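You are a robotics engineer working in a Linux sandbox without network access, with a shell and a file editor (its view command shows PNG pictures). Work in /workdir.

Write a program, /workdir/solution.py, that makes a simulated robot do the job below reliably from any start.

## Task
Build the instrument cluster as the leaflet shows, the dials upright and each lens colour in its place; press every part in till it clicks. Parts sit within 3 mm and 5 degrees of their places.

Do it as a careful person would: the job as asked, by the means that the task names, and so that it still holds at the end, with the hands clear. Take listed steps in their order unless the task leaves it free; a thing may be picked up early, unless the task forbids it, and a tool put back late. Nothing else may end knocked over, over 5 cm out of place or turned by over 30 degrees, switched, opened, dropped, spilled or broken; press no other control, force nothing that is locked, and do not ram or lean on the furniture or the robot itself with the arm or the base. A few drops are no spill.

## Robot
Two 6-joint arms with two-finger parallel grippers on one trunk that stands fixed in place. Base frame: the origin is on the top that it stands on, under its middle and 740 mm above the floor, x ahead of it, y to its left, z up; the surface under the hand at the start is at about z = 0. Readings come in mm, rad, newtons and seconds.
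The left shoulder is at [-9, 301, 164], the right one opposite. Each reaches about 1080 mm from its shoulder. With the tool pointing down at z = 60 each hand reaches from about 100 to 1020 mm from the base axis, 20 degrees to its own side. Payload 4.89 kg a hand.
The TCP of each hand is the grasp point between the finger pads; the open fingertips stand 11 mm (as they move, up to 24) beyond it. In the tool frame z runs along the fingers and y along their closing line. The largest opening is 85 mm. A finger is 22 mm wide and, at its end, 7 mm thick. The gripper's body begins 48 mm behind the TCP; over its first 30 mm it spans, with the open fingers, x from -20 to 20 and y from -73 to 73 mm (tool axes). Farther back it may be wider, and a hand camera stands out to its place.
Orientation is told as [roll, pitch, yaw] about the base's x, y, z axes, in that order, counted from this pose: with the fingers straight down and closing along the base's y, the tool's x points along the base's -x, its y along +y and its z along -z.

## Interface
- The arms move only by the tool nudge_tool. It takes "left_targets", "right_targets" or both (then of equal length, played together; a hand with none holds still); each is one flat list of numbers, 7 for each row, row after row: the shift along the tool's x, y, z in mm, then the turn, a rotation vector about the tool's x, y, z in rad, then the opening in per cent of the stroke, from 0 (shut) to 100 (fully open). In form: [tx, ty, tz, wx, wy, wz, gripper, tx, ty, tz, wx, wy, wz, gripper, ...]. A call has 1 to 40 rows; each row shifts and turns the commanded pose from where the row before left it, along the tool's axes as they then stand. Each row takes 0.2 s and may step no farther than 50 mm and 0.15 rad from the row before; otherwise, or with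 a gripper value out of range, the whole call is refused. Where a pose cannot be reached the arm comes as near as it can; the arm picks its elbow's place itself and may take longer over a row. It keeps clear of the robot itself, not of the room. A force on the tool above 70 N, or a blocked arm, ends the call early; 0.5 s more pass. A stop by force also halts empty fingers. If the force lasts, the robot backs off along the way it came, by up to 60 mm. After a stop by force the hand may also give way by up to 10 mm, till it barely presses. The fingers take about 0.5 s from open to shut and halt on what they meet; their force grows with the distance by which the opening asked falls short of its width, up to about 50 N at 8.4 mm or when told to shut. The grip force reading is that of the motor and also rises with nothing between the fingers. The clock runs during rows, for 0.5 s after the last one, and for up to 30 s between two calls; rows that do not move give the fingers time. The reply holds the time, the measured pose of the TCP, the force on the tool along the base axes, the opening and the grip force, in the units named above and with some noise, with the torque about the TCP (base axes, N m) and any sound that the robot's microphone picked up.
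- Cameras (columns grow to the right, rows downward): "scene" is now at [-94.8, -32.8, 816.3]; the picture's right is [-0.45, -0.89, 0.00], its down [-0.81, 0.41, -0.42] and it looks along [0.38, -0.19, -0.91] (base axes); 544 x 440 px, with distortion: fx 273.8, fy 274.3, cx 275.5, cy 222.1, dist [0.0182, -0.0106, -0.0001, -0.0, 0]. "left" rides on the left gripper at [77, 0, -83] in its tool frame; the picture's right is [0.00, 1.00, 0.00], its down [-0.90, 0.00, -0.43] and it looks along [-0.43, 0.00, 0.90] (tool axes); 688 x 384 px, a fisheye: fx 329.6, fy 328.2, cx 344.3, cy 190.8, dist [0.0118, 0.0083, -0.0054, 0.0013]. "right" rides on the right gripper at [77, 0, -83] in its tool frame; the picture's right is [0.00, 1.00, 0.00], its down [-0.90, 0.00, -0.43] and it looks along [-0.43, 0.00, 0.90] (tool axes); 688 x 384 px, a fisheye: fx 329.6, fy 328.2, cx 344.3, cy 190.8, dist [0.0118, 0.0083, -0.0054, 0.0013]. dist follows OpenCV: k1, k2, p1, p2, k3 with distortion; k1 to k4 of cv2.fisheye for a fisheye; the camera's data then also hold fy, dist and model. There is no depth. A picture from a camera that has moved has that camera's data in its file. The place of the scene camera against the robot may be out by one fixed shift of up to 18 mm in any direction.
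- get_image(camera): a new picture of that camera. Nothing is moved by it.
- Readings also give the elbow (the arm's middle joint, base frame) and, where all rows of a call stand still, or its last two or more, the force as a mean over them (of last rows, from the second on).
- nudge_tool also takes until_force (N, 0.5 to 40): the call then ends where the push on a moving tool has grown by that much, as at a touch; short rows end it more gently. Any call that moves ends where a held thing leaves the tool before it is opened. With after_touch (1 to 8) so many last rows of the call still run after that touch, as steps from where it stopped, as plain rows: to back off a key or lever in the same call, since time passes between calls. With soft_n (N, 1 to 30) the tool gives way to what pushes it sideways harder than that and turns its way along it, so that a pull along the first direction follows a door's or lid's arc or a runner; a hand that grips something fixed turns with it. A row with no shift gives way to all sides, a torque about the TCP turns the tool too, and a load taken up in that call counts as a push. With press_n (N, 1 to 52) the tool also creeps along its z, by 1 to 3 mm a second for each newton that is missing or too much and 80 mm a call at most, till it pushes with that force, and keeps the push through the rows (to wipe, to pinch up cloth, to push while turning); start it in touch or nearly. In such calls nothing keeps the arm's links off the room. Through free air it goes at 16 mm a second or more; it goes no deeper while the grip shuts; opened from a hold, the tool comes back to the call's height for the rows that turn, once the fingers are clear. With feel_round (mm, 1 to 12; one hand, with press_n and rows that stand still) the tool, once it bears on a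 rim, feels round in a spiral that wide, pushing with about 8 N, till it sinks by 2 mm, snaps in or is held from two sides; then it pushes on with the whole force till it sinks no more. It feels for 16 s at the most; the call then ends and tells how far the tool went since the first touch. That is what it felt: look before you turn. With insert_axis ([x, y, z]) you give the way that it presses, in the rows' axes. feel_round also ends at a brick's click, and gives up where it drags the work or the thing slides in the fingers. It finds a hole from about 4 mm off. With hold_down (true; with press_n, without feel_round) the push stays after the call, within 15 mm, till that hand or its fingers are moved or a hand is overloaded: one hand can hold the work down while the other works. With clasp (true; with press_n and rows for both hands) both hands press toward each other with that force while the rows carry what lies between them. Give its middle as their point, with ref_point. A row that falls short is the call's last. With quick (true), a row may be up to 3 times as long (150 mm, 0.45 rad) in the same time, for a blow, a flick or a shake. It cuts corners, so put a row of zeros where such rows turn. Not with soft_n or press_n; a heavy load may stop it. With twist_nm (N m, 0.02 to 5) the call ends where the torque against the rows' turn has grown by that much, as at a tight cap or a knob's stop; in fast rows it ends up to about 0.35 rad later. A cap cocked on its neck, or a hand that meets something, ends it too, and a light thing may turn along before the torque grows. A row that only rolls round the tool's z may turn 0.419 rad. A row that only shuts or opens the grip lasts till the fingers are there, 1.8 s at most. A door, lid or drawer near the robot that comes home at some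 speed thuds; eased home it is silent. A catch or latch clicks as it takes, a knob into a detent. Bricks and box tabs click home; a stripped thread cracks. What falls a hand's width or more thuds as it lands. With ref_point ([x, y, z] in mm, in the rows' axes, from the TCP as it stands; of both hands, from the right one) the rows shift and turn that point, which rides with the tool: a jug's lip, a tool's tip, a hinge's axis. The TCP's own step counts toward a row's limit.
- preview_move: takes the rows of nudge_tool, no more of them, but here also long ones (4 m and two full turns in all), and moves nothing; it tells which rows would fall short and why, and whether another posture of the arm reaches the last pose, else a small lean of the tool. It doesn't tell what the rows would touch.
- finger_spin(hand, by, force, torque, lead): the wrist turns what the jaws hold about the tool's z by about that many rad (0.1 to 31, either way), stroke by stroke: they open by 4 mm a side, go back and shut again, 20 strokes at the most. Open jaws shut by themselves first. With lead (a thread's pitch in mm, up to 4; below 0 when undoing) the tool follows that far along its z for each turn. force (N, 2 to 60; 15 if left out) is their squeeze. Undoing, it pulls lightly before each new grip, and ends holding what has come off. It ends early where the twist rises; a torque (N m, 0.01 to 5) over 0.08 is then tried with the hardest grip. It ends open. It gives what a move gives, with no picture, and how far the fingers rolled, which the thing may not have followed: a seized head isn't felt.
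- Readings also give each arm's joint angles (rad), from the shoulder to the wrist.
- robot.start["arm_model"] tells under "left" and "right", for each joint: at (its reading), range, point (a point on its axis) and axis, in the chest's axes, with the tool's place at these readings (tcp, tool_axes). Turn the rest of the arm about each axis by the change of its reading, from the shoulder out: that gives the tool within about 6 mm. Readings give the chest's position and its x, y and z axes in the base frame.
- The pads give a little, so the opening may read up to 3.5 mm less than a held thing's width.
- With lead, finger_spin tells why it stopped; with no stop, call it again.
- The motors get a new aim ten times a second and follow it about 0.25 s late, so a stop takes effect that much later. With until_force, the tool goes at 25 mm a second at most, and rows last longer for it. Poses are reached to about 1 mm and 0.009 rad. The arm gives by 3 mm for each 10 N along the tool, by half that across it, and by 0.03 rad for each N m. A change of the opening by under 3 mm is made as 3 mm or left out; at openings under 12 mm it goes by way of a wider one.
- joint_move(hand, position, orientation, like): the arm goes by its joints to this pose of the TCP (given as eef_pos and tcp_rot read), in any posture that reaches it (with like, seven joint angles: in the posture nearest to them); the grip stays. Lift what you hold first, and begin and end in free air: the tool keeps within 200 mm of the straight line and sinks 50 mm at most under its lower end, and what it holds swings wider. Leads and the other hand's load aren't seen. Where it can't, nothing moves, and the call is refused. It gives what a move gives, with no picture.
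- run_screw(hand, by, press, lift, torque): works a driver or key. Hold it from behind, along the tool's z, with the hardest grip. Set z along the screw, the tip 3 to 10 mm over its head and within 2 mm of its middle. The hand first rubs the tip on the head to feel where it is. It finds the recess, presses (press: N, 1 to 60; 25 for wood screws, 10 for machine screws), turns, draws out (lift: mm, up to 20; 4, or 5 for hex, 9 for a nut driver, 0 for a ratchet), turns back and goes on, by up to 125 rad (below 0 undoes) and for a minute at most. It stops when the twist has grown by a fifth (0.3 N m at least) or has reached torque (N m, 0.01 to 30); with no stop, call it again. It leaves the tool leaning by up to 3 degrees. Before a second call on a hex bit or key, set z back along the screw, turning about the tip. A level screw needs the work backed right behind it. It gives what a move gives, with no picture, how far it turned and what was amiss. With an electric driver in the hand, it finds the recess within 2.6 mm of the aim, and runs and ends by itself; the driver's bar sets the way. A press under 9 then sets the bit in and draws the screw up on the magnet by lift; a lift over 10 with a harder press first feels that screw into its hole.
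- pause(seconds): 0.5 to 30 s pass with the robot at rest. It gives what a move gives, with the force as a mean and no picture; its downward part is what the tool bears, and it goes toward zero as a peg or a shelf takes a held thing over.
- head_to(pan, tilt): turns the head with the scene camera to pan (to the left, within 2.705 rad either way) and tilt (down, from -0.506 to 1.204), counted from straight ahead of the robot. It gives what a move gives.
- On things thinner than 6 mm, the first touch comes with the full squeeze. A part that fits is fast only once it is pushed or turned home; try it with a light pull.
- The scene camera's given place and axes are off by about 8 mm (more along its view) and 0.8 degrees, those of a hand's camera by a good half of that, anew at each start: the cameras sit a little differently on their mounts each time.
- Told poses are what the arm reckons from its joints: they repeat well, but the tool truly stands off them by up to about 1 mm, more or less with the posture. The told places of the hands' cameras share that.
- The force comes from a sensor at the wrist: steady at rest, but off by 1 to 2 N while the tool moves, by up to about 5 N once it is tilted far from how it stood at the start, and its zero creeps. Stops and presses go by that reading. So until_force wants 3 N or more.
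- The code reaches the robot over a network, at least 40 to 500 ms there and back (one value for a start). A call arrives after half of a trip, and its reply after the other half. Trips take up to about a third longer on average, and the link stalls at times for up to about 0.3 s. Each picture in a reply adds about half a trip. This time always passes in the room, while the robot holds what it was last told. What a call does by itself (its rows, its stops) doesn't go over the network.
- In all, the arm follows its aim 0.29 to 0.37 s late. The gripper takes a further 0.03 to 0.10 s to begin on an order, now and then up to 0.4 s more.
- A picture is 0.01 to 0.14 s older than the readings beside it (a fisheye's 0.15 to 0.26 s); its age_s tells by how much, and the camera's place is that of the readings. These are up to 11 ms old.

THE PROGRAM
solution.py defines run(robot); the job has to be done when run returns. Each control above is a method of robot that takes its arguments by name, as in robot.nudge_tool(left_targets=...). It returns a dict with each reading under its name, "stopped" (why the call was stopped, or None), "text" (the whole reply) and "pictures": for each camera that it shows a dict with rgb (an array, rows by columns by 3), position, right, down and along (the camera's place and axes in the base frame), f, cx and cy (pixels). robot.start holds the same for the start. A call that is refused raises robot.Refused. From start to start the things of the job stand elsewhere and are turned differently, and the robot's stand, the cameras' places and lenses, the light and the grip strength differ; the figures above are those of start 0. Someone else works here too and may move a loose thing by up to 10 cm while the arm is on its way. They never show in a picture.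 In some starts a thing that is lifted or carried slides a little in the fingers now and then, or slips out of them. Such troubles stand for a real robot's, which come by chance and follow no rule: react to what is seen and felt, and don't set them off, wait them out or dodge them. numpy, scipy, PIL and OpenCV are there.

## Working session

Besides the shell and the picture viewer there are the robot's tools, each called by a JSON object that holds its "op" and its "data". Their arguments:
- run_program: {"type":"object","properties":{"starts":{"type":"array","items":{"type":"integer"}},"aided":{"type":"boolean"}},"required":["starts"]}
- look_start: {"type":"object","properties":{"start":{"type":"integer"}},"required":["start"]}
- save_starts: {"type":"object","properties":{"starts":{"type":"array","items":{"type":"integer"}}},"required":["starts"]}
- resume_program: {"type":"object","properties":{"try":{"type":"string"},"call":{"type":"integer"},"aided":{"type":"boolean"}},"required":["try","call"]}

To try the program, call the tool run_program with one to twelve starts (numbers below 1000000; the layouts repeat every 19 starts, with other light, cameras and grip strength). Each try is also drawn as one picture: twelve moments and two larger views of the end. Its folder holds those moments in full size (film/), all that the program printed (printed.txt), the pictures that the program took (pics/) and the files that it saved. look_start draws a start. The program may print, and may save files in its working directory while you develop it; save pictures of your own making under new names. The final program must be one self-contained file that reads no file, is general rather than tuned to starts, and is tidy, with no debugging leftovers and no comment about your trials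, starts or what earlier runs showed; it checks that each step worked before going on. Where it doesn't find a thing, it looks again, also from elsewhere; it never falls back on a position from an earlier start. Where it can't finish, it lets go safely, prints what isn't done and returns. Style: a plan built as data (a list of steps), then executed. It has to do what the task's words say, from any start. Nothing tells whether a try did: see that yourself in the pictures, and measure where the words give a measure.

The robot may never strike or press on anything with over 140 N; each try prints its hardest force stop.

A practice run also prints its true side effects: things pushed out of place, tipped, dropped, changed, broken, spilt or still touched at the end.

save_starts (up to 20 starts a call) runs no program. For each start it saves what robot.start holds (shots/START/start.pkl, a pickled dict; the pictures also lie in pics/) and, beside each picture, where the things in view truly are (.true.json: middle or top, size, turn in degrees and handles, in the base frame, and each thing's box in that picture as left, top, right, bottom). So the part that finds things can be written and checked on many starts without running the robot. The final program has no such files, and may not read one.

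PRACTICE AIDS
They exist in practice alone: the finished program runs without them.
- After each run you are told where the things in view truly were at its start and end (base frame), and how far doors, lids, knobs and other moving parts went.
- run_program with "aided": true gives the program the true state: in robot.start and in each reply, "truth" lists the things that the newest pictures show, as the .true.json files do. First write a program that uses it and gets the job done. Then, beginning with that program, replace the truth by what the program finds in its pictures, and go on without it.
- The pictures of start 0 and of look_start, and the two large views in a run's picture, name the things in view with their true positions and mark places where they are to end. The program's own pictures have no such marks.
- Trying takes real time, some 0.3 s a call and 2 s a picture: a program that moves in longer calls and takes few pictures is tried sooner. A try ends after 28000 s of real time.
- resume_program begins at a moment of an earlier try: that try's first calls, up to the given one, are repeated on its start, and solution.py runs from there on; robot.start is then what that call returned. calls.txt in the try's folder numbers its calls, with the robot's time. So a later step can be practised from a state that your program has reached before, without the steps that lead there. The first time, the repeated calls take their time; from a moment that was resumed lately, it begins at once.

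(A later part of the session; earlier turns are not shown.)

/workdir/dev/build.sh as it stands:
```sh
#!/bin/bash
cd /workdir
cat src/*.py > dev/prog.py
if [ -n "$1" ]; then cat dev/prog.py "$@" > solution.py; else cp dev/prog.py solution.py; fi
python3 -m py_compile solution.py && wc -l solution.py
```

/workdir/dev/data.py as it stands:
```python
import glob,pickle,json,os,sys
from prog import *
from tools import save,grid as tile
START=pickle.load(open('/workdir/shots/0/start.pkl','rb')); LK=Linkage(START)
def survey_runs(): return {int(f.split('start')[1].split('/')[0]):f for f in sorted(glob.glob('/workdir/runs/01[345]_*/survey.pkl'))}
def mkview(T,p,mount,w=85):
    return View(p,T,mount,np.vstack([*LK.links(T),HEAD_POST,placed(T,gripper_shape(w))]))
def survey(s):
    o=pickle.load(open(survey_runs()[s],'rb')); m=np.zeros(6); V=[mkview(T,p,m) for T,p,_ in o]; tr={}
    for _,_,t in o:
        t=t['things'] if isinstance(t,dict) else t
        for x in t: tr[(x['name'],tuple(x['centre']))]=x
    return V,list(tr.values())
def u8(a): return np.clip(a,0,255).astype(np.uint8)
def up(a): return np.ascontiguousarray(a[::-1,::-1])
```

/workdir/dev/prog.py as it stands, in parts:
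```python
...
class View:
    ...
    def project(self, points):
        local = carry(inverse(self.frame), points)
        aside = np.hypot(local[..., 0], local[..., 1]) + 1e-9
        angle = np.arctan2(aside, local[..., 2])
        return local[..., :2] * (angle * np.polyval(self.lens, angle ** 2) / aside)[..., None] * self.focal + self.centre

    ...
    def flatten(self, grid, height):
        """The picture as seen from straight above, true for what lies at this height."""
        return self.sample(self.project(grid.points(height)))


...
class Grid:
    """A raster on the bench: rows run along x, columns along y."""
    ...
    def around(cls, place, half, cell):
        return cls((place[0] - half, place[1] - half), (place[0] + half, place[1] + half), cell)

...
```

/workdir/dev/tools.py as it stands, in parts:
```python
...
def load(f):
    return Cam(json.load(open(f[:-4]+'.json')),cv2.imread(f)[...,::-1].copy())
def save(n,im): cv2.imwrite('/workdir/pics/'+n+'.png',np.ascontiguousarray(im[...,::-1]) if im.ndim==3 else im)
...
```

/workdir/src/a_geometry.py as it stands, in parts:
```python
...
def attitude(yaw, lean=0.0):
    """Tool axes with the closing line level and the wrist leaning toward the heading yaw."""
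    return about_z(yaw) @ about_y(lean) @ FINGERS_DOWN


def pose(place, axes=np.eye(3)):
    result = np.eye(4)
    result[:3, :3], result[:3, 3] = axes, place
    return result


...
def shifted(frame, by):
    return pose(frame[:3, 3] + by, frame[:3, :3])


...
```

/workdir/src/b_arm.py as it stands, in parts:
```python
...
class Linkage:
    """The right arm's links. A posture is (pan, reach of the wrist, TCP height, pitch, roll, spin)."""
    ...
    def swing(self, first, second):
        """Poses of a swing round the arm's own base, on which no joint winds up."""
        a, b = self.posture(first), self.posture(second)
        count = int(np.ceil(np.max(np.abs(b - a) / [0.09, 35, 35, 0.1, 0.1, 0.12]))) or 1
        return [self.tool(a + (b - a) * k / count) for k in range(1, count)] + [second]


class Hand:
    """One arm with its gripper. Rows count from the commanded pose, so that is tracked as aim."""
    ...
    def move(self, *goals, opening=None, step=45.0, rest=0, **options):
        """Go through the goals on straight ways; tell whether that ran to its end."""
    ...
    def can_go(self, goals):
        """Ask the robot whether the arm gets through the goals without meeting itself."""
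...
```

View /workdir/pics/a.png

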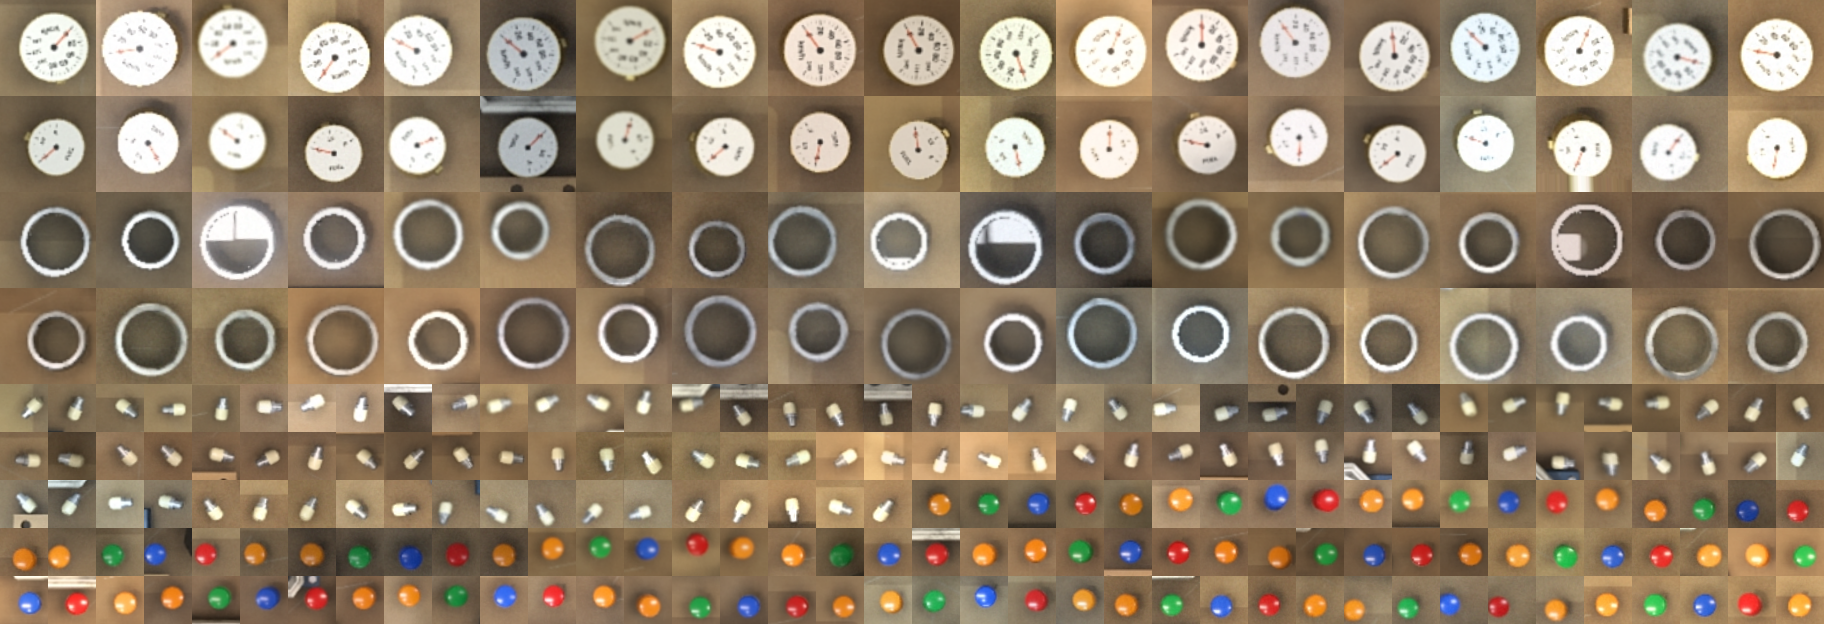

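```bash
cd /workdir/dev && cat > p3.py <<'E'
from data import *
G=Grid((0,-560),(500,120),4.0)
S={}
def feat(c):
    l=np.log(c+6); return np.stack([np.log(c.mean(-1)+6),l[...,2]-l[...,0],l[...,1]-(l[...,0]+l[...,2])/2],-1)
ims=[];ims2=[]
for s in range(19,38):
    V,tr=survey(s)
    per=[np.median(feat(im[ok]),0) for v in V for im,ok in [v.flatten(G,0)]]
    b=np.median(per,0); print(s,b.round(2),np.ptp(per,axis=0).round(2),end=' | ')
    for t in tr:
        c=np.array(t['centre']); n=t['name']
        for v in V:
            if np.linalg.norm((v.place-c)[:2])>230: continue
            def disc(r,h):
                im,ok=v.flatten(Grid.around(c,r,r/3),h); return (feat(im.reshape(-1,3))-b) if ok.all() else None
            if 'lens' in n:
                f=disc(7,14)
                if f is not None: S.setdefault(n,[]).append(np.median(f,0))
            if n in('speedometer','fuel gauge'):
                f=disc(14,26)
                if f is not None: S.setdefault('dial',[]).append(np.median(f,0))
            if 'bulb' in n:
                f=disc(10,6)
                if f is not None: S.setdefault('bulb',[]).append(np.median(f[np.argsort(-f[:,0])[:5]],0))
            if 'cover' in n:
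                f=disc(50,28)
                if f is not None: S.setdefault('cover',[]).append(np.median(f,0))
    if s in(20,24,30,34):
        G2=Grid((0,-700),(560,160),1.5)
        for v in (V[6],V[7]):
            im,ok=v.flatten(G2,0); f=feat(im)-b
            ims.append(up(u8((128+f[...,1]*200)*ok)))
print()
for k,v in S.items(): print(k,len(v),np.percentile(v,[1,10,50,90,99],axis=0).T.round(2).tolist())
save('a',tile(ims,3))
E
python3 p3.py
```

```text
19 [ 4.64 -0.38  0.06] [0.21 0.14 0.01] | 20 [ 5.05 -0.37  0.03] [0.42 0.04 0.01] | 21 [ 4.78 -0.44  0.06] [0.4  0.04 0.02] | 22 [ 4.63 -0.46  0.04] [0.44 0.04 0.01] | 23 [ 4.76 -0.35  0.05] [0.38 0.03 0.02] | 24 [ 4.47 -0.31  0.03] [0.47 0.06 0.02] | 25 [ 4.77 -0.52  0.08] [0.58 0.03 0.02] | 26 [ 4.77 -0.46  0.05] [0.43 0.05 0.02] | 27 [ 4.64 -0.51  0.03] [0.25 0.05 0.01] | 28 [ 4.55 -0.54  0.05] [0.46 0.05 0.02] | 29 [ 4.82 -0.48  0.08] [0.52 0.06 0.02] | 30 [ 4.95 -0.56  0.05] [0.29 0.04 0.01] | 31 [ 4.67 -0.45  0.02] [0.25 0.13 0.01] | 32 [ 4.83 -0.39  0.03] [0.58 0.05 0.02] | 33 [ 4.64 -0.41  0.03] [0.31 0.04 0.01] | 34 [ 4.84 -0.26  0.05] [0.31 0.03 0.01] | 35 [ 4.86 -0.46  0.05] [0.31 0.03 0.02] | 36 [ 4.76 -0.31  0.04] [0.46 0.3  0.01] | 37 [ 4.91 -0.51  0.06] [0.33 0.04 0.01] | 
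bulb 265 [[0.2, 0.52, 0.67, 0.81, 0.9], [0.2, 0.22, 0.27, 0.43, 0.5], [-0.05, -0.04, 0.0, 0.02, 0.03]]
dial 105 [[0.51, 0.59, 0.71, 0.83, 0.9], [0.26, 0.34, 0.37, 0.49, 0.55], [-0.06, -0.05, -0.04, -0.02, -0.02]]
cover 35 [[-0.73, -0.55, -0.39, -0.25, -0.19], [0.31, 0.33, 0.37, 0.4, 0.41], [-0.05, -0.04, -0.04, -0.03, -0.02]]
orange lens 104 [[-0.23, 0.0, 0.2, 0.29, 0.33], [-1.48, -1.3, -0.8, -0.33, -0.08], [-0.0, 0.03, 0.15, 0.3, 0.37]]
green lens 50 [[-0.57, -0.37, -0.15, -0.04, 0.01], [-0.11, 0.33, 0.65, 0.85, 0.95], [0.01, 0.35, 0.71, 0.9, 0.98]]
blue lens 50 [[-0.55, -0.25, -0.01, 0.14, 0.24], [0.03, 0.91, 1.47, 1.7, 1.75], [-0.19, -0.17, -0.15, -0.12, -0.02]]
red lens 45 [[-0.46, -0.26, -0.09, 0.02, 0.04], [-1.14, -1.09, -0.88, -0.39, -0.1], [-0.76, -0.74, -0.6, -0.26, -0.02]]
```

View /workdir/pics/a.png

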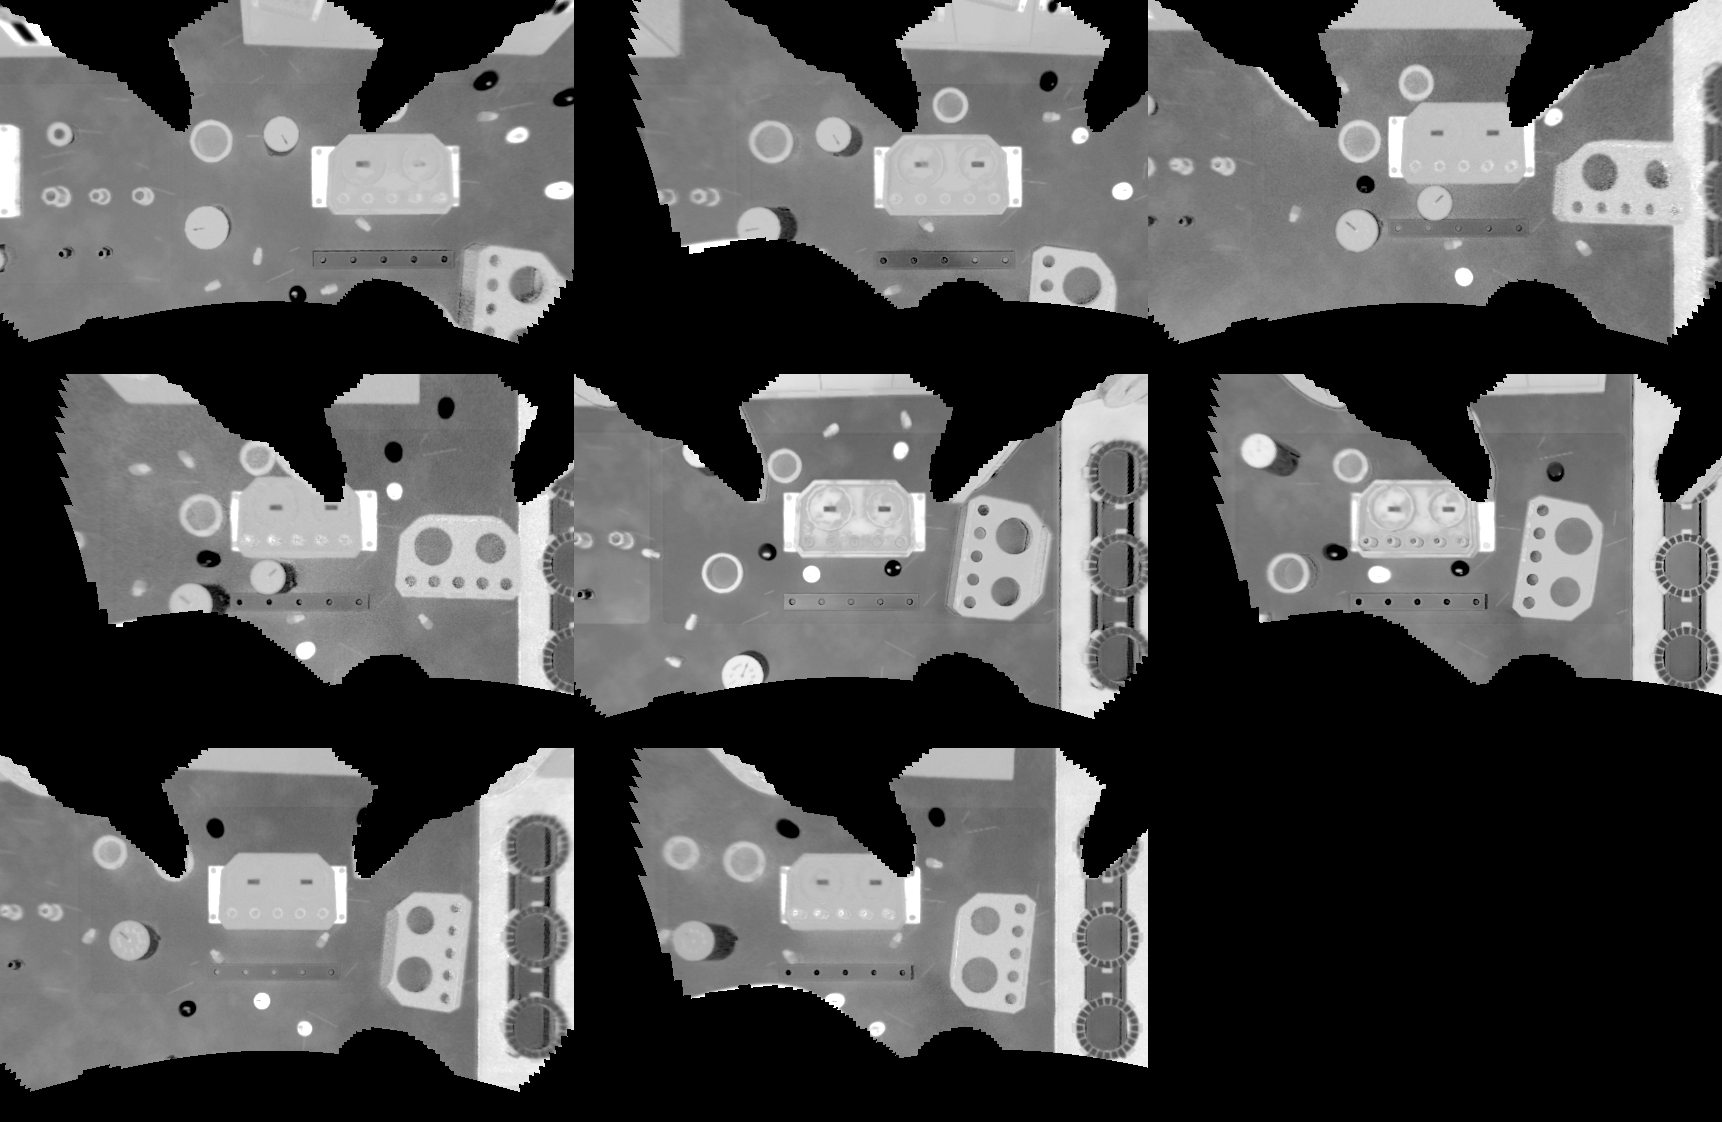

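```bash
cd /workdir
cat > dev/t_close.py <<'E'
import pickle
def run(robot):
    L=Linkage(robot.start); A=Hand(robot,'right'); B=Hand(robot,'left')
    B.move(shifted(B.pose,[0,0,max(0,330-B.pose[2,3])]),pose([400,330,330],attitude(0)))
    out=[]; tr={}
    def shot(T,tag):
        way=L.swing(A.aim,T)
        if not A.can_go(way): print('no',tag); return
        A.move(*way,rest=2)
        r=robot.get_image(camera='right'); out.append((A.pose,r['pictures']['right'],r.get('truth'),tag))
        t=r['truth']; t=t['things'] if isinstance(t,dict) else t
        for x in t: tr[(x['name'],tuple(x['centre']))]=x
    for x,y in [(420,-480),(420,-20),(240,0),(240,-250),(240,-480)]:
        R=attitude(0,0.25); shot(pose(np.array([x,y,330.])-R@[77,0,-83],R),'survey')
    H=np.array([335,-255.,15])
    for yaw,lean,d in [(0,0.1,230),(1.57,0,190),(0.8,0.6,210),(-1.57,0,190),(-0.8,0.6,210),(0,0.45,170),(0,-0.15,200)]:
        R=attitude(yaw,lean); shot(pose(H-R@np.array([-0.43,0,0.903])*d-R@[77,0,-83],R),'housing')
    done=set()
    for (n,c),t in list(tr.items()):
        if n in done or not any(k in n for k in('bulb','speedo','fuel','cluster','bezel','lens')) or np.hypot(c[0]-60,c[1]+420)<190: continue
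        done.add(n); top=t['foot_top_z'][1]
        shot(pose([c[0],c[1],top+110],attitude(0.7,0)),n)
        shot(pose([c[0],c[1],top+45],attitude(0.7,0)),n)
        shot(pose([c[0],c[1],top+85],attitude(-0.7,0.45)),n)
    pickle.dump(out,open('close.pkl','wb'))
E
dev/build.sh dev/t_close.py
```

```text
349 solution.py
```

{"op": "run_program", "data": {"starts": [30,34,21], "aided": true}}

```text
start 30: the program ran to its end; ended at 157 s after 127 calls; force stops 0; side effects: none; picture: runs/016_start30/film.png
truly, at the start (base frame, mm): warning bulb middle [471.0, -220.0, 6.0], turned -57.0 degrees; warning bulb middle [292.0, 40.0, 6.0], turned 74.0 degrees; warning bulb middle [194.0, -18.0, 6.0], turned 161.0 degrees; warning bulb middle [136.0, 7.0, 6.0], turned -112.0 degrees; warning bulb middle [487.0, -329.0, 6.0], turned -162.0 degrees; speedometer middle [121.0, -102.0, 13.0], turned 123.0 degrees; fuel gauge middle [431.0, -44.0, 13.0], turned -157.0 degrees; cluster cover middle [281.0, -453.0, 20.0], turned 172.0 degrees; large bezel middle [264.0, -66.0, 7.0], turned -70.0 degrees; small bezel middle [418.0, -154.0, 7.0], turned -31.0 degrees; orange lens middle [294.0, -130.0, 8.0], turned 91.0 degrees; green lens middle [441.0, -321.0, 8.0], turned -67.0 degrees; blue lens middle [262.0, -193.0, 8.0], turned 179.0 degrees; red lens middle [271.0, -310.0, 8.0], turned -90.0 degrees; orange lens middle [410.0, -447.0, 8.0], turned -55.0 degrees; friction plate middle [408.0, -635.0, 12.0], turned -90.0 degrees
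truly, at the end (base frame, mm): warning bulb middle [471.0, -220.0, 6.0], turned -57.0 degrees; warning bulb middle [292.0, 40.0, 6.0], turned 74.0 degrees; warning bulb middle [194.0, -18.0, 6.0], turned 161.0 degrees; warning bulb middle [136.0, 7.0, 6.0], turned -112.0 degrees; warning bulb middle [487.0, -329.0, 6.0], turned -162.0 degrees; speedometer middle [121.0, -102.0, 13.0], turned 123.0 degrees; fuel gauge middle [431.0, -44.0, 13.0], turned -157.0 degrees; cluster cover middle [281.0, -453.0, 20.0], turned 172.0 degrees; large bezel middle [264.0, -66.0, 7.0], turned -70.0 degrees; small bezel middle [418.0, -154.0, 7.0], turned -31.0 degrees; orange lens middle [294.0, -130.0, 8.0], turned 91.0 degrees; green lens middle [441.0, -321.0, 8.0], turned -67.0 degrees; blue lens middle [262.0, -193.0, 8.0], turned 179.0 degrees; red lens middle [271.0, -310.0, 8.0], turned -90.0 degrees; orange lens middle [410.0, -447.0, 8.0], turned -55.0 degrees; leaflet middle [607.0, 335.0, 133.0], turned -90.0 degrees

start 34: the program ran to its end; ended at 129 s after 110 calls; force stops 0; side effects: none; picture: runs/016_start34/film.png
truly, at the start (base frame, mm): warning bulb middle [276.0, 25.0, 6.0], turned 151.0 degrees; warning bulb middle [246.0, -165.0, 6.0], turned -135.0 degrees; warning bulb middle [271.0, -323.0, 6.0], turned 146.0 degrees; warning bulb middle [94.0, -166.0, 6.0], turned 93.0 degrees; warning bulb middle [386.0, -379.0, 6.0], turned 78.0 degrees; speedometer middle [268.0, -48.0, 13.0], turned -168.0 degrees; fuel gauge middle [71.0, -97.0, 13.0], turned -84.0 degrees; cluster cover middle [254.0, -467.0, 20.0], turned -6.0 degrees; large bezel middle [386.0, -102.0, 7.0], turned -1.0 degrees; small bezel middle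 [399.0, -9.0, 7.0], turned 150.0 degrees; orange lens middle [169.0, -122.0, 8.0], turned 50.0 degrees; green lens middle [140.0, -295.0, 8.0], turned -8.0 degrees; blue lens middle [180.0, -232.0, 8.0], turned 67.0 degrees; red lens middle [453.0, -384.0, 8.0], turned -158.0 degrees; orange lens middle [436.0, -163.0, 8.0], turned 127.0 degrees; friction plate middle [408.0, -635.0, 12.0], turned -90.0 degrees
truly, at the end (base frame, mm): warning bulb middle [276.0, 25.0, 6.0], turned 151.0 degrees; warning bulb middle [246.0, -165.0, 6.0], turned -135.0 degrees; warning bulb middle [271.0, -323.0, 6.0], turned 146.0 degrees; warning bulb middle [94.0, -166.0, 6.0], turned 93.0 degrees; warning bulb middle [386.0, -379.0, 6.0], turned 78.0 degrees; speedometer middle [268.0, -48.0, 13.0], turned -168.0 degrees; fuel gauge middle [71.0, -97.0, 13.0], turned -84.0 degrees; cluster cover middle [254.0, -467.0, 20.0], turned -6.0 degrees; large bezel middle [386.0, -102.0, 7.0], turned -1.0 degrees; small bezel middle [399.0, -9.0, 7.0], turned 150.0 degrees; orange lens middle [169.0, -122.0, 8.0], turned 50.0 degrees; green lens middle [140.0, -295.0, 8.0], turned -8.0 degrees; blue lens middle [180.0, -232.0, 8.0], turned 67.0 degrees; red lens middle [453.0, -384.0, 8.0], turned -158.0 degrees; orange lens middle [436.0, -163.0, 8.0], turned 127.0 degrees; leaflet middle [618.0, -289.0, 133.0], turned -92.0 degrees
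no cluster cover
no cluster cover
no blue lens
no blue lens

start 21: the program ran to its end; ended at 152 s after 119 calls; force stops 0; side effects: none; picture: runs/016_start21/film.png
truly, at the start (base frame, mm): warning bulb middle [472.0, -354.0, 6.0], turned 105.0 degrees; warning bulb middle [422.0, -107.0, 6.0], turned 116.0 degrees; warning bulb middle [420.0, -185.0, 6.0], turned -116.0 degrees; warning bulb middle [398.0, -23.0, 6.0], turned 162.0 degrees; warning bulb middle [279.0, -321.0, 6.0], turned 104.0 degrees; speedometer middle [197.0, -91.0, 13.0], turned -88.0 degrees; fuel gauge middle [492.0, 24.0, 13.0], turned -100.0 degrees; cluster cover middle [252.0, -460.0, 20.0], turned 123.0 degrees; large bezel middle [250.0, 8.0, 7.0], turned -43.0 degrees; small bezel middle [324.0, -96.0, 7.0], turned -130.0 degrees; orange lens middle [423.0, -241.0, 8.0], turned -146.0 degrees; green lens middle [477.0, -296.0, 8.0], turned 73.0 degrees; blue lens middle [157.0, -214.0, 8.0], turned 38.0 degrees; red lens middle [508.0, -504.0, 8.0], turned 154.0 degrees; orange lens middle [435.0, -403.0, 8.0], turned -113.0 degrees; friction plate middle [408.0, -635.0, 12.0], turned -90.0 degrees
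truly, at the end (base frame, mm): warning bulb middle [472.0, -354.0, 6.0], turned 105.0 degrees; warning bulb middle [422.0, -107.0, 6.0], turned 116.0 degrees; warning bulb middle [420.0, -185.0, 6.0], turned -116.0 degrees; warning bulb middle [398.0, -23.0, 6.0], turned 162.0 degrees; warning bulb middle [279.0, -321.0, 6.0], turned 104.0 degrees; speedometer middle [197.0, -91.0, 13.0], turned -88.0 degrees; fuel gauge middle [492.0, 24.0, 13.0], turned -100.0 degrees; cluster cover middle [252.0, -460.0, 20.0], turned 123.0 degrees; large bezel middle [250.0, 8.0, 7.0], turned -43.0 degrees; small bezel middle [324.0, -96.0, 7.0], turned -130.0 degrees; orange lens middle [423.0, -241.0, 8.0], turned -146.0 degrees; green lens middle [477.0, -296.0, 8.0], turned 73.0 degrees; blue lens middle [157.0, -214.0, 8.0], turned 38.0 degrees; red lens middle [508.0, -504.0, 8.0], turned 154.0 degrees; orange lens middle [435.0, -403.0, 8.0], turned -113.0 degrees; friction plate middle [408.0, -635.0, 12.0], turned -90.0 degrees
no cluster cover
no cluster cover
no blue lens
no blue lens
```

```bash
cd /workdir/dev && cat >> data.py <<'E'
def close(s,run='016'):
    o=pickle.load(open(f'/workdir/runs/{run}_start{s}/close.pkl','rb')); m=np.zeros(6); tr={}
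    for _,_,t,_ in o:
        t=t['things'] if isinstance(t,dict) else t
        for x in t: tr[(x['name'],tuple(x['centre']))]=x
    return [(mkview(T,p,m),tag,T) for T,p,_,tag in o],list(tr.values())
E
cat > p4.py <<'E'
from data import *
ims=[]
for s in (30,21):
    V,tr=close(s)
    for v,tag,T in V:
        if not any(k in tag for k in('bulb','speedo','fuel','large','orange','green')): continue
        t=min([t for t in tr if t['name']==tag],key=lambda t:np.hypot(*(t['centre'][:2]-T[:2,3])))
        c=v.project(np.array(t['centre'],float)); h=(45 if t['size'][0]>40 else 20)*330/np.linalg.norm(v.place-t['centre'])
        g=np.stack(np.meshgrid(np.linspace(-h,h,200),np.linspace(-h,h,200)),-1)+c
        ims.append(up(u8(cv2.remap(v.rgb,g.astype('f4'),None,cv2.INTER_CUBIC))))
save('a',tile(ims,9))
V,tr=close(30)
save('b',tile([up(u8(v.rgb))[20:,100:-100] for v,tag,T in V if 'housing' in tag or 'cover' in tag][1:],3))
E
python3 p4.py
```

```text
(no output)
```

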